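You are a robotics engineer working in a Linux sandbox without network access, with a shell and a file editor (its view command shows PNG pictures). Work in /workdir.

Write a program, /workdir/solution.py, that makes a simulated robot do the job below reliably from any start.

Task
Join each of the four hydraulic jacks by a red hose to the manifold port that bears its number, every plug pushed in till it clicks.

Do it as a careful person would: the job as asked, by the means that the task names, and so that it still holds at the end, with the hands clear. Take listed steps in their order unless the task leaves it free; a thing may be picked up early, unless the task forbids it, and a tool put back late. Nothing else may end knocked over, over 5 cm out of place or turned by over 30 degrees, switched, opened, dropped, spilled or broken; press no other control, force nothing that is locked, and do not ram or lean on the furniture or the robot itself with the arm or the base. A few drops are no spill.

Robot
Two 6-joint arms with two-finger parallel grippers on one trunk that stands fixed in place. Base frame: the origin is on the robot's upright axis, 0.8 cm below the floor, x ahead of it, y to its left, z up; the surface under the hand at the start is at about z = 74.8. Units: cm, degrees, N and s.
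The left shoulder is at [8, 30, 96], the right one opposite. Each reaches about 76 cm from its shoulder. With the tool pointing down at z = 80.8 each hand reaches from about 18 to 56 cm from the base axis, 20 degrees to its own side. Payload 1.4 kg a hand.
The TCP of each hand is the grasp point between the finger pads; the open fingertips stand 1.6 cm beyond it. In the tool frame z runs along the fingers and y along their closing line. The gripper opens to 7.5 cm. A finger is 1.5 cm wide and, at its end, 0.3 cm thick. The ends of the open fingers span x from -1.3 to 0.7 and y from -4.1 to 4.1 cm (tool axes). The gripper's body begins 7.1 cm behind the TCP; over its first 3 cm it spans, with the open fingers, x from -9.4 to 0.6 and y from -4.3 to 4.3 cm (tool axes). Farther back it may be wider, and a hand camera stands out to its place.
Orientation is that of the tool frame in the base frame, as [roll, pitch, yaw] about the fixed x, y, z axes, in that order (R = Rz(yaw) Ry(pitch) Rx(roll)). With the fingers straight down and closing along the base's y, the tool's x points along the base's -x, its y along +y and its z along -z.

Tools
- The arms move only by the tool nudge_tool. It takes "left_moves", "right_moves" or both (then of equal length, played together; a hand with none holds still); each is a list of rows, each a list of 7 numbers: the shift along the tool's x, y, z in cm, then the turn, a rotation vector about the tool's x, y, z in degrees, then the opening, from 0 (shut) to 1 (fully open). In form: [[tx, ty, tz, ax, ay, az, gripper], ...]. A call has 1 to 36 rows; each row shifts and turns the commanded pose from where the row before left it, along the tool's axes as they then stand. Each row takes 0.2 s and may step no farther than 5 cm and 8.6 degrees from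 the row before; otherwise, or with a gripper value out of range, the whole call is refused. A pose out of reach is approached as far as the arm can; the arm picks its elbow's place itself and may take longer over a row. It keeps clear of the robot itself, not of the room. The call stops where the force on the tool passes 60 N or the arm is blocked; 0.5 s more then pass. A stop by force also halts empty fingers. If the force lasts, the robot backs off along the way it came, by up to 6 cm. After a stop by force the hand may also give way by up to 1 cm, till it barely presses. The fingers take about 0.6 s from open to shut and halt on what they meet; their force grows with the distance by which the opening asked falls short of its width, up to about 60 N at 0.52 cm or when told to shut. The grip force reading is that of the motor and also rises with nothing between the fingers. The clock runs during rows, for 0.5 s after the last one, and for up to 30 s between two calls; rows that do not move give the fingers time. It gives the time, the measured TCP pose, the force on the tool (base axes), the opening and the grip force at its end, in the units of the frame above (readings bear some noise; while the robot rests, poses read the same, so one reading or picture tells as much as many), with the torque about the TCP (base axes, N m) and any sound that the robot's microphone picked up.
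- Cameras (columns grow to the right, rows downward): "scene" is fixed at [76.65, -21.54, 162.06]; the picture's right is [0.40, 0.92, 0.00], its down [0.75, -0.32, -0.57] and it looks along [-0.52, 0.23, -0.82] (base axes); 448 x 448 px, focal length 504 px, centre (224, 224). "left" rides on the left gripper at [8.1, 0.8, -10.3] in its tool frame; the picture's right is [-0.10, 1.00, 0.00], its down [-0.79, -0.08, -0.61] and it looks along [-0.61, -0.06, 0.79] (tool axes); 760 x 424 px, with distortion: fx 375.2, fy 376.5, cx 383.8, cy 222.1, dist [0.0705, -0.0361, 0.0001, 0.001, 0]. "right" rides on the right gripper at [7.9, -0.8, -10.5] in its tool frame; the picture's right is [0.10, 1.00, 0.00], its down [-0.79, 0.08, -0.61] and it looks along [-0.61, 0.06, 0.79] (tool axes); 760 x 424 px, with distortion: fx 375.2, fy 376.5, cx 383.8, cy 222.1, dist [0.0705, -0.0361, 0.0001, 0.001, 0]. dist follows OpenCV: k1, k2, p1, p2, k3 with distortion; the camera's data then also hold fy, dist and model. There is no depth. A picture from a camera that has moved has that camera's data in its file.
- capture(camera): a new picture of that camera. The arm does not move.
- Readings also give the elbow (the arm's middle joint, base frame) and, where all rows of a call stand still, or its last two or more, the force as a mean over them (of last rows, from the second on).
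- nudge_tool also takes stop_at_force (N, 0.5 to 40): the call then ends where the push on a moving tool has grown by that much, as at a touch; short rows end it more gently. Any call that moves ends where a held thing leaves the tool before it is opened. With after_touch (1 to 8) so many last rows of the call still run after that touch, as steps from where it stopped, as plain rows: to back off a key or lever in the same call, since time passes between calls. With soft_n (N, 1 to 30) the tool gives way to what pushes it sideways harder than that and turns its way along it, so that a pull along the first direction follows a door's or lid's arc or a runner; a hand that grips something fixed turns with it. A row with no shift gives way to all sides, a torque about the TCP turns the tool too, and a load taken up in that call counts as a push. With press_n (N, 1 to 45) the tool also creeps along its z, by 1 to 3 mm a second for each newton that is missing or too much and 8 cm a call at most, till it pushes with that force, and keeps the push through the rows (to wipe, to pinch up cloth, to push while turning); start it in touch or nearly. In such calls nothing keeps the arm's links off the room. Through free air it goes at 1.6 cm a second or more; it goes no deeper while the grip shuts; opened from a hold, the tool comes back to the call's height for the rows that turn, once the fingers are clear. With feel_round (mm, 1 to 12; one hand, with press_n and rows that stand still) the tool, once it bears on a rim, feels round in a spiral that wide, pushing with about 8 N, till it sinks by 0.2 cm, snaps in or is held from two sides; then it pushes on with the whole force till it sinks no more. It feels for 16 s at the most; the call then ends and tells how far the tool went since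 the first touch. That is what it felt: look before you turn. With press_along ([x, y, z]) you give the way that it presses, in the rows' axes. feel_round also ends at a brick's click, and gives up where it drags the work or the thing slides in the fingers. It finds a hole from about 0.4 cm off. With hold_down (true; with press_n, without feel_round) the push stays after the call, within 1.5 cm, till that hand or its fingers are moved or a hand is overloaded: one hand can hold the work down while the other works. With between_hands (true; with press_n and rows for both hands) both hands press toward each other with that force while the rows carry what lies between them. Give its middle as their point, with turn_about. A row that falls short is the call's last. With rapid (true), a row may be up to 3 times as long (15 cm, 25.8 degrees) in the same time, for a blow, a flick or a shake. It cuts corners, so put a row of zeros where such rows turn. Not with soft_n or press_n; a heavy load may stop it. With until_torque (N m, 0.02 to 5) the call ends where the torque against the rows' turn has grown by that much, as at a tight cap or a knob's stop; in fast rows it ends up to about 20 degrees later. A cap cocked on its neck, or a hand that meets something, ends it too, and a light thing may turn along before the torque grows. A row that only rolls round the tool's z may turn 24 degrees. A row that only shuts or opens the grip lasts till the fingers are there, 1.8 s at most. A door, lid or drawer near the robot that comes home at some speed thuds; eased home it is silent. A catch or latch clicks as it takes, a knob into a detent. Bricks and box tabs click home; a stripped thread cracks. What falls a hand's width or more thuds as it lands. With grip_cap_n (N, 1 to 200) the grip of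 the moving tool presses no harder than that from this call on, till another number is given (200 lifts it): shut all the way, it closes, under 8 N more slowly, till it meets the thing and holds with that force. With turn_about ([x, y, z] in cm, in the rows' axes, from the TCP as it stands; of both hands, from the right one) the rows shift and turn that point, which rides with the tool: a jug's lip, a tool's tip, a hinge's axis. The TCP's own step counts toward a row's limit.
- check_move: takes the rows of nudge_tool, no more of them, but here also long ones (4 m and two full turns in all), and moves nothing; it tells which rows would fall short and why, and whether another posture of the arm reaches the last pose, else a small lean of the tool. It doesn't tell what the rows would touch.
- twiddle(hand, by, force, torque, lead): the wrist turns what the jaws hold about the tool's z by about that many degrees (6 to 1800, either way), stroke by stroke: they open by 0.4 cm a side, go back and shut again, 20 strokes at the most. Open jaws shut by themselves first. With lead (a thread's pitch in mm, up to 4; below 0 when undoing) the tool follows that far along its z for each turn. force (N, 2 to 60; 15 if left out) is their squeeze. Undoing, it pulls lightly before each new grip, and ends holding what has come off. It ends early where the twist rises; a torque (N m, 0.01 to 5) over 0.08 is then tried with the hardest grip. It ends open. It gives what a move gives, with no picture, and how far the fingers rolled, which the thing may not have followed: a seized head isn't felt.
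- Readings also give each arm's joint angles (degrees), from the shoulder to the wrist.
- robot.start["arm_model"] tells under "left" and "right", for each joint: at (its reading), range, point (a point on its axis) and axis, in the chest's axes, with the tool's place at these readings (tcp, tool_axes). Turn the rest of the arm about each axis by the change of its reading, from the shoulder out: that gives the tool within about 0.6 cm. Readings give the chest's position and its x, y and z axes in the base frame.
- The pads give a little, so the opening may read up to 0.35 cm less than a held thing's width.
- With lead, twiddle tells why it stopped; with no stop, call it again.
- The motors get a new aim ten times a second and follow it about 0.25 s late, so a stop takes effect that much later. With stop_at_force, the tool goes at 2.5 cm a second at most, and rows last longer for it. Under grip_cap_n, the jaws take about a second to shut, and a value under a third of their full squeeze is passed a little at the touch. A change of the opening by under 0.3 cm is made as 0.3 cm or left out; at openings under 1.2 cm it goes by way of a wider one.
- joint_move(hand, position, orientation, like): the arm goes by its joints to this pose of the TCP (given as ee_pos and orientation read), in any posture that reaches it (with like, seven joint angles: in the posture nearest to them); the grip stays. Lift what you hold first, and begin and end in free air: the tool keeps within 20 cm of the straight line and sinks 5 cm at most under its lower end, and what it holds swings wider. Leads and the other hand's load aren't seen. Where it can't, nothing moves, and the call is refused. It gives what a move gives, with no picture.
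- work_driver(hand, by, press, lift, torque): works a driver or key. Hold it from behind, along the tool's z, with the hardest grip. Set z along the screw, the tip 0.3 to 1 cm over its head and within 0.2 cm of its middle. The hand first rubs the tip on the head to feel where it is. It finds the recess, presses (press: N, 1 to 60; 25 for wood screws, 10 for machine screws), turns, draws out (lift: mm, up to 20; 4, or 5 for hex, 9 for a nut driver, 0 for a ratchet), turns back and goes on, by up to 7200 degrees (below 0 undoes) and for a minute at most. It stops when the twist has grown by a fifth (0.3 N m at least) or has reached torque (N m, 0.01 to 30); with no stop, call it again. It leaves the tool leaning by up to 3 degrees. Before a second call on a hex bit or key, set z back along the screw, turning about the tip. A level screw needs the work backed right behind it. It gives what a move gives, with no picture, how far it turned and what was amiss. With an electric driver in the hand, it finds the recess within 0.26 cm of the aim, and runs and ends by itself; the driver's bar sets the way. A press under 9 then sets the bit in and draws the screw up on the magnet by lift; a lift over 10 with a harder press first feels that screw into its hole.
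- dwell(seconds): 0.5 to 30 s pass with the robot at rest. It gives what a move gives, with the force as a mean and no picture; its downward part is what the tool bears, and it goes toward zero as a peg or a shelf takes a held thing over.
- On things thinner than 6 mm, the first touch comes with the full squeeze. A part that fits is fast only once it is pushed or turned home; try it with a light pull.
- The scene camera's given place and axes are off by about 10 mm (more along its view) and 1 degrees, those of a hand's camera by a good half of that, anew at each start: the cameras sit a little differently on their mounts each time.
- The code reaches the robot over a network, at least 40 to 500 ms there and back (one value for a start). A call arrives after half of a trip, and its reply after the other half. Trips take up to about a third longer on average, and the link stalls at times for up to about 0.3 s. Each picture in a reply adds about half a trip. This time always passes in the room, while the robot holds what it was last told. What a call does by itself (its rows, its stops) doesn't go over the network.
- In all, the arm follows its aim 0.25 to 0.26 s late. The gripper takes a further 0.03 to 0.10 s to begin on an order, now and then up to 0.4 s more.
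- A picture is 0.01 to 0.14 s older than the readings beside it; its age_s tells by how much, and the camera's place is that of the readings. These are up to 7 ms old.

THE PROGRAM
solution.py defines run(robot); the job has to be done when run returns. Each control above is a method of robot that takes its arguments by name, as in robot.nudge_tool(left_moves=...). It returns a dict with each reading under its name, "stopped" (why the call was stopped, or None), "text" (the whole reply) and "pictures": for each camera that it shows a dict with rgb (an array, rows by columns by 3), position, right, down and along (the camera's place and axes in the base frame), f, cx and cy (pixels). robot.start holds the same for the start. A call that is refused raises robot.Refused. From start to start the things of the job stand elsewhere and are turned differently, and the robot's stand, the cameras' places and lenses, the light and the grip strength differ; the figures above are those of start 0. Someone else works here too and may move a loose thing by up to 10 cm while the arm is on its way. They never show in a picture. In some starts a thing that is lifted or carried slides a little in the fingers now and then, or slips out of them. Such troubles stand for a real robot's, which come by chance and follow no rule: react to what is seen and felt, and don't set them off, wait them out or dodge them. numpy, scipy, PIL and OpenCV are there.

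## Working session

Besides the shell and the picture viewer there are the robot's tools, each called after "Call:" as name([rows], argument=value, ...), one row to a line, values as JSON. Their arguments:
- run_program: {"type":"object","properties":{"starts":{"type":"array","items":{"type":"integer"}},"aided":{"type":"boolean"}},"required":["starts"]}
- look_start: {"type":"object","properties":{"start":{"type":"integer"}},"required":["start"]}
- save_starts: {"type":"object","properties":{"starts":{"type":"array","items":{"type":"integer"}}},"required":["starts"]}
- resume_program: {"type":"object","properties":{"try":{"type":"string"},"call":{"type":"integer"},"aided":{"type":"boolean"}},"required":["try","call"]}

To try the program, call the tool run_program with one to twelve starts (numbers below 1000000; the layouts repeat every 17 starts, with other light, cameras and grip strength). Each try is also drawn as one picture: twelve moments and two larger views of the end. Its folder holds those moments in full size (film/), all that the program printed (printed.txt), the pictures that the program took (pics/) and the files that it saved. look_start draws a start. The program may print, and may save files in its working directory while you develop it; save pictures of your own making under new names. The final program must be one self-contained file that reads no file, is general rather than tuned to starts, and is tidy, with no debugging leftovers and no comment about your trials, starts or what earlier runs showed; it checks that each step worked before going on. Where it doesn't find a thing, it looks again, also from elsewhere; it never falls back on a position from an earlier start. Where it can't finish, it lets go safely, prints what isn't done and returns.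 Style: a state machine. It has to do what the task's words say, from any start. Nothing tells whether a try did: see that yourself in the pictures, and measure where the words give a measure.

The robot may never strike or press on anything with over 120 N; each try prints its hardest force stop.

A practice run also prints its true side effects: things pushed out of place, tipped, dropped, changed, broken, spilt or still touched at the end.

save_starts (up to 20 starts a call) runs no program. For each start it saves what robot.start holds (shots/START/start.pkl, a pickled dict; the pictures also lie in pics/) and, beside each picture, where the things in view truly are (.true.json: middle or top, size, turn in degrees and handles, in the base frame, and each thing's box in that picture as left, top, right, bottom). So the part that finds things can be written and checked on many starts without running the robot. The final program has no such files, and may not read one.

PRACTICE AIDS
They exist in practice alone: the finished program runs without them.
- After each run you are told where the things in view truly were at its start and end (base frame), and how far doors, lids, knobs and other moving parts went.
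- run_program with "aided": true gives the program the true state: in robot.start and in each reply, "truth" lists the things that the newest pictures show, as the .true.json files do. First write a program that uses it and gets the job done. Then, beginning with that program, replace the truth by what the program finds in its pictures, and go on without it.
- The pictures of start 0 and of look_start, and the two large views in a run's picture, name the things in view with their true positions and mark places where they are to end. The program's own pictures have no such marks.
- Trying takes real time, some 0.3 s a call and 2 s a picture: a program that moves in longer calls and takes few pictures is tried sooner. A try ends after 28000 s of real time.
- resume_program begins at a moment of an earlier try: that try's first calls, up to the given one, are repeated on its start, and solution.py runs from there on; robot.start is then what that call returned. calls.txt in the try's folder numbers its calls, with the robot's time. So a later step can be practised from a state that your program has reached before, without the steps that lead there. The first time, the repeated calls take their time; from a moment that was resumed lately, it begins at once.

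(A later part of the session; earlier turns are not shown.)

```bash
cd /workdir && cat parts/g_space.py
```

```text
# ---------------------------------------------------------------- room for the hand, and the order of the work

GRIP_BACK, GRIP_UP = 1.5, 0.74  # the TCP behind and over the middle of a held hexagon
PAD_AHEAD = 0.7  # the middle of the pads before the TCP
GRIP_WIDTH = 3.15
PINCH_WIDTH, PINCH_FORCE = 2.4, 25  # for taking a hose or a ferrule
# Ways to take a plug: the fingers' turn against its axis and their tilt. Tilted further, they stand back from the rig;
# upright, they reach nearer to the robot, but can't push the plug in.
UPRIGHT = 8
GRIPS = [(turn, tilt) for tilt in (30, 36, UPRIGHT) for turn in (0, -12, 12, -24, 24)]
GRIP_COSTS = np.array([0.12 * abs(turn) + (25 if tilt == UPRIGHT else 0.3 * (tilt - 30)) for turn, tilt in GRIPS])
CROWDED, BARRED = 30.0, 100.0  # what a grip costs with a loose thing, or a fixed thing, in the way
READY_GAPS = (5, 6.5, 8, 9.5)  # a loose end that lies so far beside its mate's socket stays about where it is

# An end of a hose is taken to its socket, or laid ready on a spot; after is the hose as it is then likely to lie.
Step = collections.namedtuple("Step", "cost trouble hose end socket spot after arm grip")


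def grip_pose(plug, turn=0, tilt=30):
    """The hand's pose on a plug, whatever the plug's roll."""
    pitch = -np.degrees(np.arcsin(plug[2, 0]))
    level = pose(rot(EZ * heading(plug)) @ rot(EY * pitch * (abs(pitch) > 4)), plug[:3, 3])
    return level @ pose(rot(EZ * turn), (PAD_AHEAD - GRIP_BACK) * EX) @ pose(hand_axes(tilt), [-PAD_AHEAD, 0, GRIP_UP])


def grip_width(turn):
    return GRIP_WIDTH + 0.03 * abs(turn)


@functools.lru_cache(None)
def hand_points(width):
    """Points on the fingers and the gripper's body, in the tool frame."""
    behind = np.arange(-1.6, 10, 0.6)
    front = np.interp(behind, [-1.6, 2.1, 5.5, 7.1], [-0.5, -3.9, -9, -9.4])
    thickness = np.interp(behind, [-1.6, 1.16, 4.33, 5.3], [0.3, 0.75, 2.06, 2.6])
    return np.array([[x, side * (width / 2 + out), -z] for z, edge, thick in zip(behind, front, thickness)
                     for x in np.linspace(edge, 0.6, 5) for out in (0, thick) for side in (-1, 1)])


def plug_balls(plug):
    """A plug as a row of balls: x, y, z and radius."""
    places = np.outer([-2.4, -1.7, -0.7, 0, 0.7, 1.7, 2.4], EX)
    return np.c_[apply(plug, places), [FERRULE_RADIUS] * 2 + [HEX_CORNER] * 3 + [NIPPLE_RADIUS] * 2]


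def hose_balls(hose, end=None, skip=5.0):
    """The fixed, the hanging and the lying parts of a hose as balls, without the plug and the first stretch at an end."""
    run = HOSE_STEP * np.arange(len(hose.line))
    doubt = np.minimum(0.15 * np.minimum(run, run[::-1]), 0 if hose.traced else 1.5)
    balls = np.c_[hose.line_from(end), HOSE_RADIUS + doubt][run >= (0 if end is None else skip)]
    hangs = balls[:, 2] > PLUG_Z + 0.6
    fixed, lying = [balls[:0]], [balls[~hangs]]
    for other in {0, 1} - {end}:
        (lying if hose.sockets[other] is None else fixed).append(plug_balls(hose.plugs[other]))
    return np.vstack(fixed), balls[hangs], np.vstack(lying)


def clutter(hoses, own, end, skip=5.0):
    """The balls of all hoses that an end of one of them has to mind."""
    return [np.vstack(balls) for balls in zip(*[hose_balls(hose, end if hose is own else None, skip) for hose in hoses])]


def ball_distance(clouds, balls):
    """The least distance from each cloud of points to balls; points without a height count at any height."""
    gaps = cdist(clouds.reshape(-1, clouds.shape[-1]), balls[:, :clouds.shape[-1]]) - balls[:, 3]
    return gaps.reshape(len(clouds), -1).min(1, initial=9.0)


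def rig_distance(clouds):
    x, y, z = np.moveaxis(clouds, -1, 0)
    aside = np.abs(y[..., None] - SOCKET_Y)
    jacks = np.maximum(np.hypot(x - 5, aside[..., IS_JACK].min(-1)) - JACK_RADIUS, z - 7)
    sockets = np.maximum(np.hypot(aside.min(-1), z) - 1.3, -x)
    manifold, plate = np.maximum(3.25 - x, z - 10), np.maximum(1 - x, z - TABLE_Z - 1.2)
    return np.min([jacks, sockets, manifold, plate], (0, -1))


class Room:
    """The room that the hand needs to come down to each of some poses, and to lift a plug from there."""

    def __init__(self, hands, widths, plugs=()):
        widths = np.broadcast_to(widths, len(hands))
        tips = np.array([[x, y, 1.6] for x in (-0.5, 0.6) for y in np.linspace(-0.5, 0.5, 7)])
        self.points = np.array([apply(hand, hand_points(width)) for hand, width in zip(hands, widths)])
        self.column = np.array([apply(hand, tips * [1, width + 0.3, 1])[:, :2] for hand, width in zip(hands, widths)])
        if plugs:
            self.column = np.hstack([self.column, [plug_balls(plug)[:-2, :2] for plug in plugs]])
        self.rig = rig_distance(self.points)

    @classmethod
    def for_grips(cls, plugs, grips=GRIPS):
        return cls(*zip(*[(grip_pose(plug, *grip), grip_width(grip[0]), plug) for plug in plugs for grip in grips]))

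    def trouble(self, balls, rig=True):
        """What each pose costs for the things that are near."""
        fixed, hanging, lying = balls
        hard = np.minimum(ball_distance(self.points, fixed), self.rig if rig else 9)
        high = np.minimum(ball_distance(self.column, hanging) - 0.9, ball_distance(self.column, fixed) - 0.15)
        low = ball_distance(self.column, lying) - 0.15
        return (np.select([hard < 0.2, high < 0, low < 0], [BARRED, 1.5 * CROWDED, CROWDED], 0)
                + 10 * np.maximum(0, 1 - hard) + 8 * np.maximum(0, np.maximum(1.3 - high, 0.9 - low)))


def way_out(plug, overhead):
    """The shift along the table after which a plug rises without catching on the sockets or what hangs from them."""
    shifts = np.outer(np.arange(0, 4.1, 0.5), -plug[:3, 0] * [1, 1, 0])
    gaps = ball_distance(plug_balls(plug)[-3:, :2] + shifts[:, None, :2], overhead)
    shift = shifts[np.minimum(gaps, 1.2).argmax()]
    return shift - max(0.5, (tip_of(plug) + shift)[0] + 1.5) * EX


def reach_trouble(arm, hand):
    room = arm.room(hand, shifted(hand, 7 * EZ))
    return BARRED if room < 3 else 0.2 * max(0, 25 - room) + 0.3 * max(0, -arm.sign * hand[1, 3] - 3)


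def can_push(arm, socket):
    return arm.room(grip_pose(seated_pose(socket))) >= 20


class Planner:
    """Shares out the hoses in the order they lie, and orders the plugs so that each is likely to lie free in its turn."""

    def __init__(self, hoses, partner, arms):
        self.arms = arms
        self.hoses = tuple(sorted(hoses, key=lambda hose: -sum(hose.plugs)[1, 3]))
        pairs = sorted({tuple(sorted(pair)) for pair in partner.items()}, key=lambda pair: -SOCKET_Y[list(pair)].sum())
        begun = [next((pair for pair in pairs if set(pair) & set(hose.sockets)), None) for hose in self.hoses]
        free = (pair for pair in pairs if pair not in begun)
        self.pairs = [pair or next(free) for pair in begun]
        for method in (self.rest, self.moves, self.room, self.nearness, self.fetch):
            setattr(self, method.__name__, functools.lru_cache(None)(method))

    def options(self, hoses):
        """The steps that could come next, each with the cost of it and of all that follows."""
        begun = [socket for hose in hoses if hose.loose_ends() for socket in hose.sockets if socket is not None]
        confusion = len(begun) + 10 * sum(abs(a - b) < 6 for a, b in itertools.combinations(SOCKET_Y[begun], 2))
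        for k, (hose, pair) in enumerate(zip(hoses, self.pairs)):
            for end, socket, spot, bring, after in self.moves(hose, pair):
                nearness, fetch = np.array([self.nearness(hose, end, other) for other in hoses]), self.fetch(hose, end)
                costs = np.minimum(nearness, 0.8 * BARRED).sum(0)[:, None] + fetch + bring + GRIP_COSTS
                arm, grip = divmod(costs[0].argmin(), len(GRIPS))
                cost = costs.min((1, 2)).mean() + confusion + 0.97 * self.rest(hoses[:k] + (after,) + hoses[k + 1:])
                trouble = nearness[:, 0, grip].max() + fetch[arm, grip]
                yield Step(cost, trouble, hose, end, socket, spot, after, self.arms[arm], GRIPS[grip])

    def rest(self, hoses):
        return min((step.cost for step in self.options(hoses)), default=0.0)

    def moves(self, hose, pair):
        """What can be done with a hose: the end, its socket, a spot or None, the cost by arm and the hose afterwards."""
        moves = []
        for end in hose.loose_ends():
            socket = pair[1 - end] if pair[end] in hose.sockets else pair[end]
            goal, mate = seated_pose(socket), seated_pose(sum(pair) - socket)
            moves.append((end, socket, None, self.upset(hose, end, goal, 2) + self.bring(goal), hose.after(end, goal, socket)))
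            if hose in self.hoses and not 4 < hose.gap(end, mate) < 11:
                spots = [pose(None, [x, mate[1, 3] + (1 - 2 * end) * gap, PLUG_Z]) for gap in READY_GAPS for x in (-5, -8, -11)]
                usual = spots[2 + len(hose.loose_ends())]
                costs = 0.3 * spot_trouble(self.hoses, hose, end, spots)
                costs += [6 + 0.12 * plug_gap(usual, spot) + self.upset(hose, end, spot, 4) for spot in spots]
                spot = spots[costs.argmin()]
                if costs.min() < 40:
                    moves.append((end, socket, spot, costs.min() + self.bring(spot), hose.after(end, spot)))
        return moves

    @staticmethod
    def upset(hose, end, goal, least):
        """What it costs that a loose other end is pulled along, or left with less than some gap, so that the hose twists."""
        if hose.sockets[1 - end] is not None:
            return 0
        gap = hose.gap(1 - end, goal)
        return 12 * max(0, least - gap) + 0.5 * max(0, gap - np.interp(gap, LANDING[0], LANDING[1]))

    def room(self, hose, end):
        return Room.for_grips(hose.guesses if hose.sure[end] is None else [hose.plugs[end]])

    def nearness(self, hose, end, other):
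        """What each grip costs for another hose, by each place where a plug may lie."""
        balls = hose_balls(other, end if other is hose else None)
        return self.room(hose, end).trouble(balls, other is hose).reshape(-1, len(GRIPS))

    def fetch(self, hose, end):
        """By arm, the cost of reaching each grip on a plug."""
        return np.array([[reach_trouble(arm, grip_pose(hose.plugs[end], *grip)) for grip in GRIPS] for arm in self.arms])

    def bring(self, goal):
        """By arm, the cost of bringing a plug to a pose; an arm that does not reach it has to hand the plug over."""
        rooms = np.array([[arm.room(grip_pose(goal))] for arm in self.arms])
        return np.where(rooms < 20, 25, 0.1 * np.maximum(0, 60 - rooms))


def plan_drag(hoses, hose, end, arms, least, shunned):
    """How to pull a plug clear by its ferrule or its hose, by at least some way, not at the shunned places.

    Gives the arm, the hand's pose on the hose and the motion to make, or None."""
    plug, line = hose.plugs[end], hose.line_from(end)
    holds = [(0.0, apply(plug, -2.6 * EX), plug[:3, 0])]
    holds += [(k * HOSE_STEP, line[k], line[k - 2] - line[k + 2]) for k in range(3, 20, 2)]
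    pinches = []
    for (length, point, way), turn, arm in itertools.product(holds, (0, -20, 20), arms):
        level = pose(rot(EZ * (np.degrees(np.arctan2(way[1], way[0])) + turn)), [*point[:2], PLUG_Z - 0.2])
        hands = [level @ pose(hand_axes(tilt), [-PAD_AHEAD, 0, GRIP_UP]) for tilt in (30, UPRIGHT)]
        hand = max(hands, key=lambda hand: min(arm.room(shifted(hand, -2 * EX)), 10))
        cost = Room([hand], PINCH_WIDTH).trouble(clutter(hoses, hose, end, length + 5))[0]
        cost += 20 * sum(np.linalg.norm(hand[:3, 3] - place) < 2.5 for place in shunned)
        if cost < BARRED:
            pinches.append((cost + reach_trouble(arm, hand) + 1.5 * length + 0.1 * abs(turn), arm, hand))
    # A hose gives easily round its bend, but springs back from a pull along it unless it is loose at both ends.
    bend = line[len(line) * 2 // 5] * [1, 1, 0]
    motions = [pose(rot(EZ * turn), bend - back * EX) @ pose(None, -bend)
               for turn in range(-36, 37, 6) for back in ((0.5, 4, 7) if len(hose.loose_ends()) == 2 else (0.5,))]
    motions = [motion for motion in motions if plug_gap(motion @ plug, plug) > least]
    balls = clutter(hoses, hose, end, HOSE_LENGTH / 2)
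    plans = []
    for motion in motions:
        motion = shifted(motion, min(0, 0.5 - tip_of(motion @ plug)[0]) * EX)
        places = [shifted(motion @ plug, spring * unit((plug - motion @ plug)[:3, 3])) for spring in (0, 1.5)]
        outcome = Room.for_grips(places).trouble(balls).reshape(2, -1).min(1).mean() + 0.4 * plug_gap(places[0], plug)
        for cost, arm, hand in sorted(pinches, key=lambda pinch: pinch[0])[:4]:
            way = [shifted(motion @ hand, share * (hand - motion @ hand)[:3, 3]) for share in np.linspace(0, 0.8, 5)]
            worst = Room(way, 1.0).trouble((*balls[:2], balls[2][:0])).max()
            if max(worst, outcome) < BARRED:
                plans.append((outcome + 0.5 * cost + 0.2 * worst, arm, hand, motion))
    return next((plan[1:] for plan in sorted(plans, key=lambda plan: plan[0]) if plan[1].room(plan[3] @ plan[2]) > 3), None)


def spot_trouble(hoses, hose, end, spots):
    """What it costs to lay a plug on each of some spots and to take it from there again."""
    return Room([grip_pose(spot) for spot in spots], GRIP_WIDTH + 1.5, spots).trouble(clutter(hoses, hose, end, HOSE_LENGTH / 2))


def free_spot(hoses, hose, end, arms):
    """A pose on the table, near where a plug lay, at which each of these arms can take it."""
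    if hose.sockets[1 - end] is None:
        places = [(x, y) for x in (-4, -8, -12, -16) for y in np.arange(-36, 37, 1.5)]
    else:
        places = [trailing_pose(end, hose.plugs[1 - end], gap)[:2, 3] - [1.5, 0] for gap in range(5, 16)]
    spots = [pose(None, [*place, PLUG_Z]) for place in places]
    costs = spot_trouble(hoses, hose, end, spots) + [0.5 * plug_gap(spot, hose.plugs[end]) for spot in spots]
    return next((spots[k] for k in costs.argsort() if all(arm.room(grip_pose(spots[k])) > 18 for arm in arms)), hose.plugs[end])
```

```bash
cd /workdir && cat parts/f_hose.py
```

```text
# ---------------------------------------------------------------- which plugs share a hose

HOSE_LENGTH, HOSE_STEP = 37.0, 0.5
HOSE_Z = TABLE_Z + HOSE_RADIUS
HOSE_GAP = 6.0  # between the plugs of a hose that lies at ease
NO_HOSE = 35.0  # what it costs to pair two ends with no hose seen between them
SURE = 15.0  # the lead in cost from which a pairing is trusted
# How far a loose end lies beside the place that the other end is brought to, and the least and the most afterwards.
LANDING = np.array([[-6, -1, 2, 4, 6.5, 10, 14, 20, 28],
                    [-3, 0, 3.9, 5.2, 6.8, 9.5, 12.5, 13.5, 13.5],
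                    [0, 5.5, 6, 7, 9.5, 12.2, 15, 18.5, 19.5]])
# By that gap, how far the loose plug stays behind and by how much it is turned away.
TRAILING = np.array([[-1, 5, 9, 12, 15, 18, 20], [0.9, 1, 1.9, 4.2, 8.2, 10.2, 13.7], [-32, -3, 16, 28, 50, 60, 75]])


def hose_map(view, plugs):
    """What a step of a hose's middle line costs at each pixel: little on a red ridge, more beside it."""
    colour = cv2.GaussianBlur(view.rgb.astype(np.float32), (0, 0), 0.6)
    red = colour[..., 0] - colour[..., 1]
    stubs = view.project(np.reshape([apply(T, (FERRULE_END - 0.6) * EX) for T in plugs], (-1, 3)))
    table = view.project(np.stack(np.meshgrid(np.arange(-28, -2), np.arange(-25, 25), [TABLE_Z]), -1))
    low = np.median(sample(red, table[view.sees(table)]))
    usual = np.median(sample(red, stubs[view.sees(stubs)])) - low if view.sees(stubs).any() else 60
    ridge = (red - low) / np.maximum(cv2.dilate(red, np.ones((25, 25))) - low, max(0.6 * usual, 10))
    cost = 3 * np.clip(0.95 - ridge, 0, 1) ** 1.5
    off_table = red < 0.35 * low
    cost[off_table | (view.clear == 0)] = 0.5
    cost[[0, -1]] = cost[:, [0, -1]] = 0.5
    return cost


def sag(length):
    """The share of a plug's height over the table that its hose still has after some length."""
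    return 1 / (1 + (np.maximum(length, 0) / 9) ** 3)


def follow_hose(view, plug, others):
    """Follows the hose that leaves a plug, by a beam search. Gives what it costs to end at each of the others."""
    turns = np.array([-28, -18, -10, -4, 0, 4, 10, 18, 28])
    start = apply(plug, FERRULE_END * EX)
    ends = np.array([apply(T, FERRULE_END * EX) for T in others])
    ends_at, ends_way = ends[:, 0] + 1j * ends[:, 1], np.array([heading(T) for T in others])
    way = np.full(5, heading(plug) + 180)
    at = complex(*start[:2]) + 1j * np.exp(1j * np.radians(way)) * np.linspace(-0.4, 0.4, 5)
    cost, best = np.zeros(5), np.full(len(others), NO_HOSE)
    trail, paths, heights = at[:, None], [None] * len(others), [start[2]]
    for length in np.arange(HOSE_STEP, 1.25 * HOSE_LENGTH, HOSE_STEP):
        before = np.repeat(at, len(turns))
        way = (way[:, None] + turns).ravel()
        at = before + HOSE_STEP * np.exp(1j * np.radians(way))
        height = HOSE_Z + 0.1 + (start[2] - HOSE_Z) * sag(length) + (ends[:, 2].min() - HOSE_Z) * sag(HOSE_LENGTH - length)
        line = np.stack([(before + at) / 2, at])
        seen = sample(view.hose_cost, view.project(np.stack([line.real, line.imag, height + 0 * line.real], -1)))
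        cost = (cost[:, None] + (turns / 16) ** 2).ravel() + seen.mean(0) - 0.1
        order = np.argsort(cost)
        cells = np.rint(at.real * 5) + 1000 * np.rint(at.imag * 5) + 1e6 * np.rint(way % 360 / 8)
        order = order[np.sort(np.unique(cells[order], return_index=True)[1])][:700]
        at, way, cost = at[order], way[order], cost[order]
        trail = np.c_[trail[order // len(turns)], at]
        heights.append(height)
        arrival = (cost[:, None] + np.abs((at[:, None] - ends_at) / 0.6) ** 2 + (wrap(way[:, None] - ends_way) / 20) ** 2
                   + 5 * np.log1p(((length - HOSE_LENGTH) / 1.2) ** 2))
        for j in np.flatnonzero(arrival.min(0) < best):
            path = trail[arrival[:, j].argmin()]
            best[j], paths[j] = arrival[:, j].min(), np.c_[path.real, path.imag, heights]
    return best, paths


def pairings(items):
    """All ways to split an even number of items into pairs."""
    if not items:
        yield []
    for k in range(1, len(items)):
        for rest in pairings(items[1:k] + items[k + 1:]):
            yield [(items[0], items[k])] + rest


def hairpin(first, second):
    """The likely middle line of a hose between two plugs."""
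    t = np.linspace(0, 1, 200)[:, None]
    for handle in np.arange(4, 30):
        a, b, c, d = (apply(T, (FERRULE_END - back) * EX) for T, back in
                      ((first, 0), (first, handle), (second, handle), (second, 0)))
        curve = (1 - t) ** 3 * a + 3 * t * (1 - t) * ((1 - t) * b + t * c) + t ** 3 * d
        run = np.r_[0, np.cumsum(np.linalg.norm(np.diff(curve, axis=0), axis=1))]
        if run[-1] > HOSE_LENGTH - 1:
            break
    lengths = np.arange(0, run[-1], HOSE_STEP)
    heights = HOSE_Z + (a[2] - HOSE_Z) * sag(lengths) + (d[2] - HOSE_Z) * sag(run[-1] - lengths)
    return np.c_[np.interp(lengths, run, curve[:, 0]), np.interp(lengths, run, curve[:, 1]), heights]


def trailing_pose(end, lead, gap):
    """How the loose end of a hose lies at ease, at some gap beside the plug at its other end."""
    side = 1 - 2 * end
    behind, turn = (np.interp(gap, TRAILING[0], row) for row in TRAILING[1:])
    return pose(rot(EZ * side * turn), [lead[0, 3] - behind, lead[1, 3] + side * gap, PLUG_Z])


class Hose:
    """A hose's middle line and, for its left and its right end: the plug's pose, its socket (None while it is loose)
    and whether it surely belongs to this hose (None where the plug was not seen; guesses then tells where it may be)."""

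    def __init__(self, plugs, sockets, sure=(True, True), line=None, guesses=()):
        self.traced = line is not None
        line = line if self.traced else hairpin(*plugs)
        way = np.unwrap(np.arctan2(*np.diff(line, axis=0).T[1::-1]))
        order = 1 if way[-1] > way[0] else -1
        self.plugs, self.sockets, self.sure = (list(both)[::order] for both in (plugs, sockets, sure))
        self.line, self.guesses = line[::order], guesses

    def loose_ends(self):
        return [end for end in (0, 1) if self.sockets[end] is None]

    def line_from(self, end):
        return self.line[::-1] if end else self.line

    def gap(self, end, place):
        """How far an end lies beside a pose, toward its own side."""
        return (1 - 2 * end) * (self.plugs[end] - place)[1, 3]

    def after(self, end, goal, socket=None):
        """The hose as it is likely to lie with an end brought to a pose, on the table or in a socket.

        It tries to keep its bend, so a loose other end is pulled along where it is left far behind."""
        other = self.sockets[1 - end]
        if other is None:
            gaps = np.linspace(*(np.interp(self.gap(1 - end, goal), LANDING[0], row) for row in LANDING[1:]), 5)
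            guesses = [trailing_pose(1 - end, goal, gap) for gap in gaps]
            return Hose((goal, guesses[2]), (socket, None), (True, None), guesses=guesses)
        if socket is None:
            return Hose((goal, self.plugs[1 - end]), (None, other))
        return likely_hose(*sorted([socket, other]))


@functools.lru_cache(None)
def likely_hose(*sockets):
    return Hose([seated_pose(socket) for socket in sockets], sockets)


def gather(sightings):
    """Tells which plugs of different views are the same. Gives for each plug its pose and quality by view, best first."""
    plugs = []
    for view, found in sightings:
        gaps = np.array([[min(3, plug_gap(T, nearest_sight(plug))) for plug in plugs] for T, _ in found])
        same = dict(zip(*linear_sum_assignment(gaps.reshape(len(found), len(plugs)))))
        for k, fit in enumerate(found):
            if k in same and gaps[k, same[k]] < 3:
                plugs[same[k]][view] = fit
            else:
                plugs.append({view: fit})
    return sorted(plugs, key=lambda plug: -sum(quality - 0.5 for _, quality in plug.values()))


def nearest_sight(plug):
    return plug[min(plug, key=lambda view: np.linalg.norm((view.T - plug[view][0])[:3, 3]))][0]


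class Layout:
    """The plugs, and which of them share a hose.

    sightings holds views, each with the loose plugs found in it; before is the layout as it last was."""

    def __init__(self, sightings, seated, partner, before):
        count, plugs = 8 - len(seated), gather(sightings)
        self.surplus = sum(max(quality for _, quality in plug.values()) > 0.72 for plug in plugs) - count
        self.missing = max(0, count - len(plugs))
        self.sockets = [None] * len(plugs[:count]) + [socket for socket in sorted(seated) if partner[socket] not in seated]
        fixed = [seated_pose(socket) for socket in self.sockets if socket is not None]
        self.ends = [nearest_sight(plug) for plug in plugs[:count]] + fixed
        self.cost = np.zeros((len(self.ends) + self.missing,) * 2)
        self.cost[len(self.ends) - len(fixed):len(self.ends), len(self.ends) - len(fixed):len(self.ends)] = 2 * SURE
        places = np.reshape([T[:2, 3] for T in self.ends], (-1, 2))
        self.cost[:len(places), :len(places)] += 0.5 * np.maximum(cdist(places, places) - 18, 0)
        self.lines = {}
        for view, _ in sightings:
            self.trace(view, [plug[view][0] if view in plug else T for plug, T in zip(plugs[:count], self.ends)] + fixed)
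        if self.ends and before is not None and before.ends:
            self.recall(before)
        self.ranked = sorted(((sum(self.cost[pair] for pair in pairs), dict(pairs + [pair[::-1] for pair in pairs]))
                              for pairs in pairings(list(range(len(self.cost))))), key=lambda entry: entry[0])
        self.mate = self.ranked[0][1]
        self.hoses = [self.hose(i, j) for i, j in self.mate.items() if i < j and i < len(self.ends)]
        self.hoses += [joined_hose([view for view, _ in sightings], (socket, partner[socket]))
                       for socket in seated if IS_JACK[socket] and partner[socket] in seated]

    def trace(self, view, ends):
        """Adds what one view tells; its own places of the plugs fit its picture best."""
        cost = np.full(self.cost.shape, NO_HOSE)
        for i, end in enumerate(ends):
            cost[i, :len(ends)], lines = follow_hose(view, end, ends)
            for j, line in enumerate(lines):
                rank = cost[i, j] + np.linalg.norm((view.T - end)[:3, 3])
                if line is not None and rank < self.lines.get((i, j), (np.inf,))[0]:
                    self.lines[i, j] = rank, line
        self.cost += (cost + cost.T) / 2

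    def recall(self, before):
        """Adds what is known from before about plugs that lie about where they did."""
        gaps = np.array([[plug_gap(T, U) for U in before.ends] for T in self.ends])
        change = 2 * np.log1p(gaps ** 2) + gaps * [[0.3 if socket is None else 5] for socket in self.sockets]
        count, size = len(before.ends), len(self.ends)
        known = np.array([[0.7 * min(before.doubt(i, j), 30) for j in range(count)] for i in range(count)])
        self.cost[:size, :size] += (change[:, None, :, None] + known + change[None, :, None, :]).min((2, 3))

    def note_move(self, old, new):
        """Notes that some plugs were brought somewhere else."""
        gaps = [[plug_gap(T, end) for end in self.ends] for T in old]
        for k, i in zip(*linear_sum_assignment(gaps)):
            self.ends[i] = new[k]

    def doubt(self, i, j):
        """How much worse than the best the best pairing is that joins two ends."""
        return next((cost for cost, mate in self.ranked if mate[i] == j), np.inf) - self.ranked[0][0]

    def sure(self, i):
        """Whether it is plain which seated plug, if any, shares this end's hose."""
        seated = [j for j, socket in enumerate(self.sockets) if socket is not None]
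        rivals = range(len(self.cost)) if self.mate[i] in seated else seated
        return all(self.doubt(i, j) > SURE for j in rivals if j != self.mate[i])

    def hose(self, i, j):
        if j >= len(self.ends):
            unseen = self.ends[i] @ pose(None, -np.sign(self.ends[i][1, 3]) * HOSE_GAP * EY)
            unseen[2, 3] = PLUG_Z
            return Hose((self.ends[i], unseen), (self.sockets[i], None), (self.sure(i), None), guesses=[unseen])
        line = self.lines[j, i][1] if (j, i) in self.lines else self.lines[i, j][1][::-1] if (i, j) in self.lines else None
        return Hose(*zip(*[(self.ends[k], self.sockets[k], self.sure(k)) for k in (j, i)]), line)


def joined_hose(views, sockets):
    """A hose that is seated at both ends, as the nearest view shows it."""
    first, second = map(seated_pose, sockets)
    view = min(views, key=lambda view: np.linalg.norm((2 * view.T - first - second)[:3, 3]))
    return Hose((first, second), sockets, line=follow_hose(view, first, [second])[1][0])
```

```bash
cd /workdir && cat parts/g_arm.py; cat dev/dbg.py; ls runs | tail -30; cat dev/story.sh dev/cut.sh dev/lay.py
```

```text
# ---------------------------------------------------------------- an arm with its camera

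JOINT_STIFFNESS = np.array([80, 80, 80, 10, 10, 10])  # N m a radian
JOINT_SLACK = np.array([0.1, 0.42, 0.2, 0.2, 0.22, 0.15])  # degrees by which friction holds a joint back
CRUISE_Z = 9.0
TOP_HEIGHT = 75.0  # of the table in the base frame, roughly
STAND_EDGE = (20, 90)  # a hand's camera has to stay before this x or over this z to clear the robot's stand


class Arm:
    """Moves a hand to poses in the rig frame. The soft joints trail their command, so it keeps count of that."""

    def __init__(self, robot, side):
        self.robot, self.side = robot, side
        self.sign = 1 if side == "left" else -1
        self.kinematics = Kinematics(robot.start, side)
        self.calibration = Calibration(self.kinematics)
        self.clicks = self.pops = 0
        self.read(robot.start)
        self.command, self.slack = self.reading, np.zeros(6)
        self.adrift = False  # after a stop the command is not known till the hand is free again
        self.opening = min(1.0, self.width / FULL_WIDTH)
        self.seat = inv(self.reading) @ View(robot.start["pictures"][side]).given

    def read(self, reply):
        self.q = np.array(reply[self.side + "_joint angles"])[self.kinematics.used]
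        axes = Rotation.from_euler("xyz", reply[self.side + "_orientation"], degrees=True).as_matrix()
        self.reading = pose(axes, reply[self.side + "_ee_pos"])
        self.width = reply[self.side + "_width"]
        self.listen(reply)

    def listen(self, reply):
        self.clicks += bool(re.search(r"heard:.*(snap|click)", reply["text"]))
        self.pops += bool(re.search(r"heard:.*pop", reply["text"]))
        debug_reply(self, reply)

    def tool(self):
        return self.calibration.to_rig(self.q) @ self.reading

    def from_base(self, position, tilt, yaw=0.0):
        """A hand's pose in the rig frame, from its place in the base frame with y toward the arm's own side."""
        base = twist(self.calibration.x[Calibration.BASE])
        return base @ pose(hand_axes(tilt, self.sign * yaw), np.multiply(position, [1, self.sign, 1]))

    def solve(self, goal):
        """The joints' readings at a pose, and their room to their limits in degrees."""
        x = self.calibration.x
        q, room = self.kinematics.inverse(inv(twist(x[Calibration.BASE])) @ goal, self.kinematics.home)
        return q - x[Calibration.OFFSET] - x[Calibration.PLAY], room

    def room(self, *goals):
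        """The joints' least room at some poses; a centimetre between camera and stand counts as ten degrees."""
        rooms = []
        for q, room in map(self.solve, goals):
            camera = (self.kinematics.forward(q)[0] @ self.seat)[:3, 3]
            rooms.append(min(room, 10 * (camera[::2] - STAND_EDGE).max()))
        return min(rooms)

    def lag(self):
        """The shift and turn by which the command leads the hand, beyond the joints' slack."""
        rest = self.command_for(self.q)
        shift, turn = (self.command - rest)[:3, 3], rotvec(self.command[:3, :3] @ rest[:3, :3].T)
        return np.r_[shift / max(1, np.linalg.norm(shift) / 2), turn / max(1, np.linalg.norm(turn) / 5)]

    def command_for(self, q, lag=(0,) * 6):
        T = self.kinematics.forward(q + self.slack)[0] @ inv(self.kinematics.forward(self.q)[0]) @ self.reading
        return pose(rot(lag[3:]) @ T[:3, :3], T[:3, 3] + lag[:3])

    def play(self, commands, step=4.5, turn=8.0, **options):
        """Leads the command through poses, a row at least for each. Tells whether it got to the end."""
        rows, at = [], self.command
        for goal in commands:
            shift, spin = (goal - at)[:3, 3], rotvec(at[:3, :3].T @ goal[:3, :3])
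            count = int(max(1, np.ceil(np.linalg.norm(shift) / step), np.ceil(np.linalg.norm(spin) / turn)))
            rows += [np.r_[shift @ at[:3, :3] @ rot(spin * k / count) / count, spin / count, self.opening].tolist()
                     for k in range(count)]
            at = goal
        for first in range(0, len(rows), 36):
            reply = self.robot.nudge_tool(**{self.side + "_moves": rows[first:first + 36]}, **options)
            self.read(reply)
            if reply["stopped"] or "out of reach" in reply["text"]:
                self.command, self.adrift = self.reading, True
                return False
        self.command = at
        return True

    def move(self, *goals, step=4.5, lag=None):
        """Leads the hand through poses, taking up the slack of each joint that turns back."""
        commands, lag = [], self.lag() if lag is None else lag
        for before, goal in zip((self.tool(), *goals), goals):
            q = self.solve(goal)[0]
            back = self.kinematics.toward(self.kinematics.forward(q)[0] @ inv(goal) @ before, q)[0]
            self.slack = np.clip(self.slack - 4 * back, -JOINT_SLACK, JOINT_SLACK)
            commands.append(self.command_for(q, lag))
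        arrived = self.play(commands + commands[-1:], step)
        if arrived and self.adrift:
            self.command = self.command_for(self.q)
        return arrived

    def distance(self, goal):
        return np.linalg.norm((goal - self.tool())[:3, 3])

    def travel(self, goal, height=CRUISE_Z, step=4.5):
        """Goes to a pose by way of a height that clears plugs and hoses."""
        ends = self.tool(), goal
        raised = [shifted(T, EZ * (height - T[2, 3])) for T in ends if T[2, 3] < height - 0.5]
        self.adrift = not self.move(*raised, goal, step=step)

    def grip(self, opening, force=200):
        self.opening = opening
        self.play([self.command] * 4, grip_cap_n=force)

    def park(self):
        goal = self.from_base([24, 36, 100], 5)
        if self.distance(goal) > 5:
            self.travel(goal)

    def loaded(self, goal, lag, point, force):
        """The command that holds the hand at a pose while a point on it presses along x with a force."""
        q = self.solve(goal)[0]
        T, points, axes = self.kinematics.forward(q)
        torques = np.cross(axes, apply(T @ inv(goal), point) - points) @ (T @ inv(goal))[:3, 0] * force / 100
        return self.command_for(q + np.degrees(torques / JOINT_STIFFNESS), lag)

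    def capture(self):
        reply = self.robot.capture(camera=self.side)
        self.listen(reply)
        view = View(reply["pictures"][self.side])
        view.q, self.reading = self.q, view.given @ inv(self.seat)
        mask_fingers(view, self.seat @ twist(self.calibration.x[Calibration.SEAT]), self.width, 2)
        return view

    def capture_past_fingers(self):
        """One picture made of two, with the fingers open and shut, so that they hide next to nothing."""
        view = self.capture()
        self.grip(float(self.opening < 0.5))
        other = self.capture()
        rays = view.rays(np.indices(view.clear.shape)[::-1].reshape(2, -1).T).reshape(view.rgb.shape)
        same = other.project(view.T[:3, 3] + rays * (view.T[2, 3] - TOP_HEIGHT) / np.maximum(-rays[..., 2:], 0.3))
        rgb, clear = sample(other.rgb, same), sample(other.clear, same)
        free = [cv2.distanceTransform(mask, cv2.DIST_L2, 3) for mask in (view.clear, clear)]
        gain = np.median(((view.rgb + 1.0) / (rgb + 1.0))[np.minimum(*free) > 10], 0)
        filled = free[0] < np.minimum(free[1], 12)
        view.rgb = np.where(filled[..., None], np.clip(rgb * gain, 0, 255).astype(np.uint8), view.rgb)
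        view.clear = view.clear | clear
        return view

    def place(self, view, plugged, keep=0.0, held=None, first=None):
        """Sets a view's pose by the rig's marks. keep tells how much of the joints' play still holds."""
        self.calibration.forget_play(keep)
        clear = view.clear.copy()
        if held is not None:
            view.T = self.calibration.camera(view)
            mask_plug(view, self.tool() @ held)
        view.marks_seen, view.numbers = self.calibration.observe_rig(view, plugged, first)
        view.clear, view.tone = clear, tones(view)
        debug_view(self, view)
        return view


# ---- debug
import pickle, time, builtins, traceback
np.set_printoptions(precision=2,suppress=True,linewidth=220,legacy='1.25')
LOG=[]; STATS=[]; _f=None; LAST={}; LAYOUTS=[]; CHECK={}
def euler(T): return Rotation.from_matrix(T[:3,:3]).as_euler('xyz',degrees=True)
def debug(*a,loud=False):
    if _f: builtins.print('%5.0f c%d v%d'%(LAST.get('clock',0),LAST.get('calls',0),len(LOG)-1),*a,file=_f,flush=True)
    if loud: builtins.print('%.0f'%LAST.get('clock',0),*a)
def debug_set(o,**k): o.__dict__.update(k)
def debug_reply(arm,r):
    LAST['clock']=r.get('clock',LAST.get('clock')); LAST['truth']=r.get('truth'); LAST['calls']=LAST.get('calls',-2)+1; LAST['F']=r.get(arm.side+'_ft_force')
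    extra=[l for l in r['text'].split('\n') if not l.startswith(('left_','right_','chest','clock','stops so far')) and 'joints allow' not in l and 'mean force' not in l and l.strip()]
    if extra and LAST['clock']>0 and (LAST['F'] or 'heard' in r['text']): debug('   !!',arm.side,[e[:90] for e in extra],'F',LAST['F'])
def debug_view(arm,v):
    LOG.append(dict(side=arm.side,jpg=cv2.imencode('.jpg',v.rgb,[cv2.IMWRITE_JPEG_QUALITY,94,cv2.IMWRITE_JPEG_SAMPLING_FACTOR,cv2.IMWRITE_JPEG_SAMPLING_FACTOR_444])[1],K=v.K,dist=v.dist,given=v.given,T=v.T,q=v.q,n=v.marks_seen,marks=getattr(v,'marks',None),x=arm.calibration.x.copy(),truth=LAST['truth'],tool=arm.tool(),clear=cv2.imencode('.png',v.clear)[1],width=arm.width,command=arm.command,reading=arm.reading,clock=LAST['clock'],held=getattr(LAST.get('job'),'held',None),plug=getattr(LAST.get('job'),'plug',None)))
    v.index=len(LOG)-1
def debug_layout(layout,sightings):
    LAYOUTS.append(dict(hoses=[dict(h.__dict__) for h in layout.hoses],views=[v.index for v,_ in sightings],cost=layout.cost,seated=set(LAST['job'].seated),call=LAST['calls'],x=[a.calibration.x.copy() for a in LAST['job'].arms]))
def debug_stat(click,socket,force,shove,misses):
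    if click: STATS.append('%d:%s'%(socket,'+'.join(map(str,shove or [force])))+'m'*misses)
def debug_state(job,state):
    LAST['job']=job
    debug('==',state.__name__,job.arm.side,job.step and job.step.socket)
    if state.__name__=='survey':
        CHECK[LAST['calls']]=dict(clock=LAST['clock'],arm=job.arms.index(job.arm),job={k:copy.deepcopy(getattr(job,k)) for k in 'number partner seated failures drags lays setbacks shunned'.split()},
            layout=job.layout and dict(ends=list(job.layout.ends),ranked=job.layout.ranked),
            arms=[dict(x=a.calibration.x.copy(),cov=a.calibration.cov.copy(),rest={k:copy.deepcopy(getattr(a,k)) for k in 'clicks q reading width command opening seat slack adrift'.split()}) for a in job.arms])
def _resume(robot):
    name=open('/workdir/dev/resume.txt').read().split()[0]
    D=pickle.load(open(f'/workdir/runs/{name}/state.pkl','rb'))
    call,c=min(D['check'].items(),key=lambda kv:abs(kv[1]['clock']-robot.start['clock']))
    class R: pass
    r=R(); r.start=D['start']; r.nudge_tool=robot.nudge_tool; r.capture=robot.capture; r.Refused=robot.Refused; LAST['start']=D['start']
    job=Job(r); job.__dict__.update(c['job']); job.arm=job.arms[c['arm']]; LAST['calls']=call; LAST['clock']=c['clock']
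    if c['layout']: job.layout=Layout.__new__(Layout); job.layout.__dict__.update(c['layout'])
    for a,d in zip(job.arms,c['arms']): a.calibration.x,a.calibration.cov=d['x'],d['cov']; a.__dict__.update(d['rest'])
    job.locate=job.survey; job.run()
_run=run
def run(robot):
    global _f
    _f=open('log.txt','w'); t=time.time(); LAST['start']=robot.start
    try: _resume(robot) if robot.start['clock']>1 else _run(robot)
    except Exception: debug(traceback.format_exc(),loud=True)
    finally:
        debug(' '.join(STATS),'views',len(LOG),'real %.0f cpu %.0f'%(time.time()-t,time.process_time()),loud=True)
        pickle.dump(LOG,open('log.pkl','wb')); pickle.dump(dict(layouts=LAYOUTS,check=CHECK,start=LAST['start']),open('state.pkl','wb'))
020_start14
020_start15
020_start16
020_start6
020_start7
020_start8
021_start0
021_start10
021_start13
021_start14
021_start16
021_start2
021_start6
021_start7
021_start8
021_start9
022_start0
023_start17
023_start18
023_start19
023_start20
023_start23
023_start24
023_start25
023_start26
023_start27
023_start30
023_start31
023_start33
024_start33
#!/bin/bash
grep "SETBACK\| drag \|chose\|pinched\|MISS\|!!" /workdir/runs/$1/log.txt | grep -v "== \|heard" | awk -v a=${2:-0} -v b=${3:-9999} '$1>=a && $1<=b' | sed -E 's/ c[0-9]+ / /; s/ +/ /g; s/\[ /[/g; s/ \]/]/g; s/ False//; s/SETBACK/SB/' | grep -v "could not be pulled" | cut -c1-120
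#!/bin/bash
# run from to
awk -v a=$2 -v b=$3 '$1>=a && $1<=b' /workdir/runs/$1/log.txt | sed -E 's/ c[0-9]+ / /; s/ +/ /g; s/\[ /[/g; s/ \]/]/g' | cut -c1-${4:-135}
import sys; sys.path.insert(0,'/workdir/dev')
from lg import *
from PIL import Image
def draw(layouts,titles,out='/workdir/v/show.png',cols=4,S=5):
    W,H=int(80*S),int(40*S); ims=[]
    for y,t in zip(layouts,titles):
        im=np.full((H,W,3),255,np.uint8)
        P=lambda p:np.int32(np.stack([(40-np.asarray(p)[...,1])*S,(7-np.asarray(p)[...,0])*S],-1))
        for x in range(-30,6,5): cv2.line(im,tuple(P([x,40])),tuple(P([x,-40])),(230,230,230))
        for k in range(8): cv2.rectangle(im,tuple(P([0,SOCKET_Y[k]+1.3])),tuple(P([3,SOCKET_Y[k]-1.3])),(130,130,130),-1)
        for h,c in zip(y['hoses'],[(200,0,0),(0,0,200),(200,0,200),(0,150,150)]): cv2.polylines(im,[P(h['line'])],False,c,2,cv2.LINE_AA)
        for h in y['hoses']:
            for T,s,sure in zip(h['plugs'],h['sockets'],h['sure']):
                cv2.line(im,tuple(P(apply(T,-2.75*EX))),tuple(P(apply(T,2.75*EX))),(0,0,0),2)
                cv2.line(im,tuple(P(apply(T,-0.4*EX))),tuple(P(apply(T,0.4*EX))),(0,160,0) if s is not None else (220,170,0) if sure else (190,190,190),int(1.8*S))
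                if s is None and T[2,3]>PLUG_Z+0.35: cv2.putText(im,'%.1f'%(T[2,3]-PLUG_Z),tuple(P(T[:3,3])+[8,0]),0,0.35,(0,0,255))
        cv2.putText(im,str(t),(3,13),0,0.42,(0,0,0)); cv2.rectangle(im,(0,0),(W-1,H-1),(0,0,0))
        ims.append(im)
    while len(ims)%cols: ims.append(ims[0]*0+255)
    Image.fromarray(np.vstack([np.hstack(ims[i:i+cols]) for i in range(0,len(ims),cols)])).save(out)
if __name__=='__main__':
    Ls=[];ts=[]
    for r in sys.argv[1:]:
        r,_,sl=r.partition(':'); Y=list(enumerate(state(r)['layouts']))
        if sl: Y=[Y[int(k)] for k in sl.split(",") if int(k)<len(Y)]
        Ls+=[y for _,y in Y]; ts+=['%s #%d v%s'%(r,k,y['views']) for k,y in Y]
    draw(Ls,ts)
```

```bash
cd /workdir && ls runs/024_start33; cat runs/024_start33/printed.txt; python dev/lay.py 023_start17:0,1,2,3,4,5,6,7,8,9,10,11 && dev/story.sh 023_start17 | head -60
```

```text
calls.txt
film
film.png
pics
printed.txt
solution.py
[44.42, 20.42, 79.23] 2.05
15 [44.6, 20.5, 79.25] [-10.1, -1.2, 7.6] []
25 [44.91, 20.57, 79.21] [-16.2, -1.6, 12.7] []
32 [45.26, 20.58, 79.27] [-26.7, -2.0, 15.6] []
38 [44.31, 20.38, 80.24] [4.4, -0.4, -5.9] ['stopped in row 8 (left hand): the arm was blocked (hand on something o']
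44 [44.07, 20.49, 81.29] [-17.8, 0.3, 10.9] []
-5 [44.5, 20.36, 80.28] [7.4, -3.2, 2.1] []
-15 [44.48, 20.21, 79.81] [13.5, -2.6, -8.4] []
-25 [44.25, 20.03, 79.9] [15.8, 0.5, -20.5] []
-35 [44.04, 19.98, 80.1] [22.4, 0.5, -36.6] []bash: dev/story.sh: Permission denied
```

View /workdir/v/show.png

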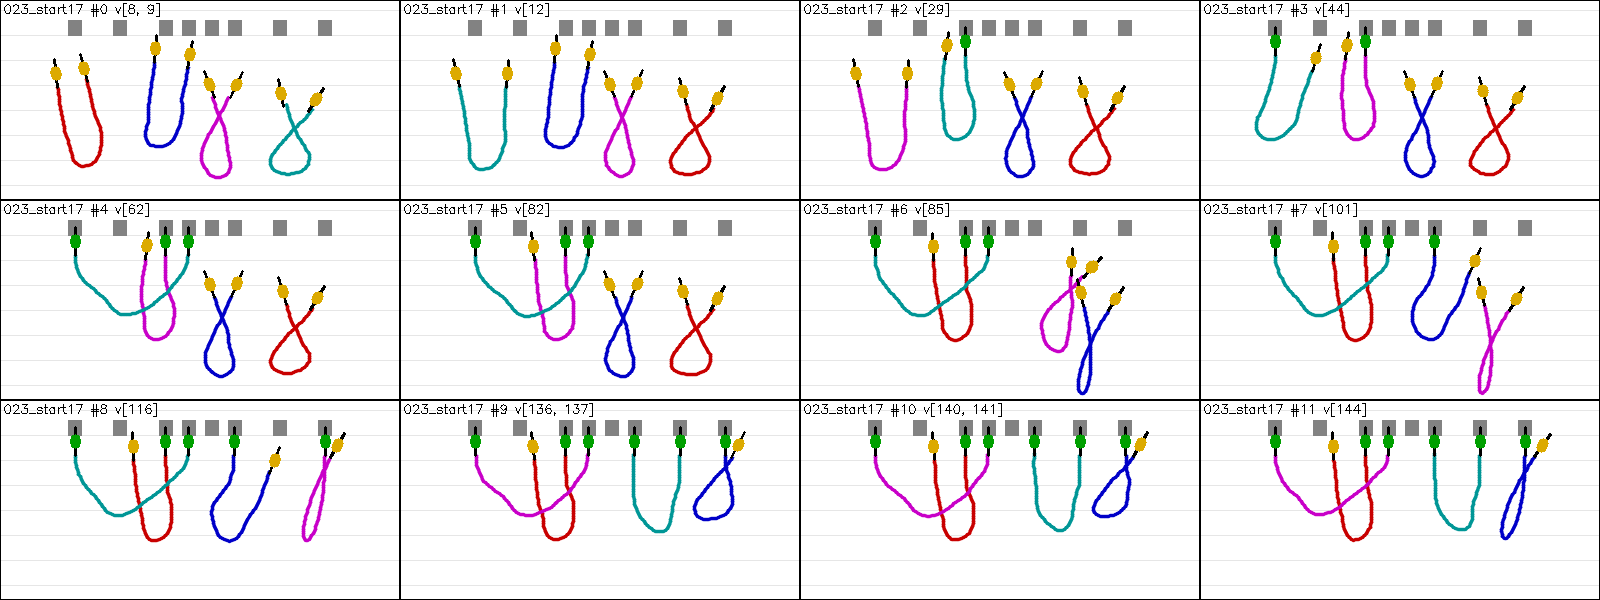

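```bash
cd /workdir && python dev/lay.py 023_start31:0,5,6,7,8,9,10,12 023_start23:0,1,2,3,4,5,6,7,8,9,10,11,12,13,14,15,16,17,18,19 && bash dev/story.sh 023_start23 | head -60
```

```text
 53 v9 chose [-7.03 -28.91 -3.87] -14 for 7 (0, 30) 0
 112 v26 chose [-2.36 -19.49 -3.81] -2 for 4 (0, 36) 0
 177 v46 chose [-13.12 8.01 -3.83] 38 for 1 (0, 30) 1 [-8. 13.4]
 211 v49 chose [-10.45 -13.56 -3.87] -19 for 6 (0, 30) 4
 268 v65 chose [-2.44 -8.36 -3.77] 10 for 5 (0, 30) 0
 326 v83 chose [-10.16 2.98 -3.91] 3 for 2 (0, 30) 0
 370 v99 chose [-14.26 28.65 -3.89] 60 for 0 (0, 30) 0
 419 v118 chose [-4.75 20.4 -3.83] -2 for 3 (-12, 30) 7
 435 v120 !! left ['stopped in row 5 (left hand): the held thing left the tool; the commanded pose is now the '] F [0.6,
 438 v120 SB the plug slipped out of the fingers
 442 v121 chose [-2.18 19.28 -3.81] -2 for 3 (0, 36) 40
 442 v121 drag left [-5.47 19.4 -3.29] [180. 30. 177.83] to [-7.84 14. -3.29] [0. 0. -24.]
 458 v123 pinched 1.13
 468 v124 chose [-0.88 10.05 -3.76] -24 for 1 (-24, 36) 13 [-11. 13.4]
 477 v126 SB there is no room for the fingers
 482 v127 chose [-0.76 10.08 -3.7] -25 for 1 (-24, 36) 13 [-11. 13.4]
 491 v129 SB there is no room for the fingers
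 496 v130 chose [-0.84 9.95 -3.73] -26 for 1 (-24, 36) 13 [-11. 13.4]
 496 v130 drag left [-12.81 14.37 -3.29] [180. 30. 168.] to [-14.94 16.15 -3.29] [0. 0. 24.]
 512 v132 pinched 0.62
 522 v133 chose [-4.41 16.31 -3.73] -24 for 3 (0, 30) 40
 522 v133 drag left [-9.22 18.16 -3.29] [180. 30. 164.] to [-11.97 14.96 -3.29] [0. 0. -18.]
 539 v135 pinched 0.62
 557 v137 chose [-0.84 6.34 -3.8] -40 for 1 (24, 36) 72
 564 v137 drag left [-5.74 10.5 -3.29] [180. 30. 138.] to [-8.65 16.52 -3.29] [0. 0. 36.]
 586 v141 chose [-0.82 6.24 -3.79] -40 for 1 (0, 30) 143
 593 v141 drag left [-9.92 13.84 -3.29] [-180. 30. 144.] to [-14.07 16.93 -3.29] [0. 0. 36.]
 617 v145 chose [-5.35 12.6 -3.76] -32 for 3 (0, 30) 39
 652 v149 SB the plug was not held well
 664 v151 chose [-2.86 15.09 -3.72] -21 for 3 (0, 30) 0
 721 v172 chose [-0.88 6.14 -3.8] -41 for 1 (-24, 30) 140
 726 v172 drag left [-7.74 12.37 -3.29] [180. 30. 136.] to [-11.25 15.61 -3.29] [0. 0. 30.]
 736 v174 pinched 0.62
 746 v175 chose [-2.21 12.22 -3.78] -19 for 1 (0, 36) 0
 786 v187 SB the plug was not held well
 790 v188 chose [-2.24 18.11 -3.85] 13 for 1 (-24, 30) 0
 815 v190 SB the plug was not held well
 819 v191 chose [-2.26 17.64 -3.87] 13 for 1 (-24, 30) 0
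```

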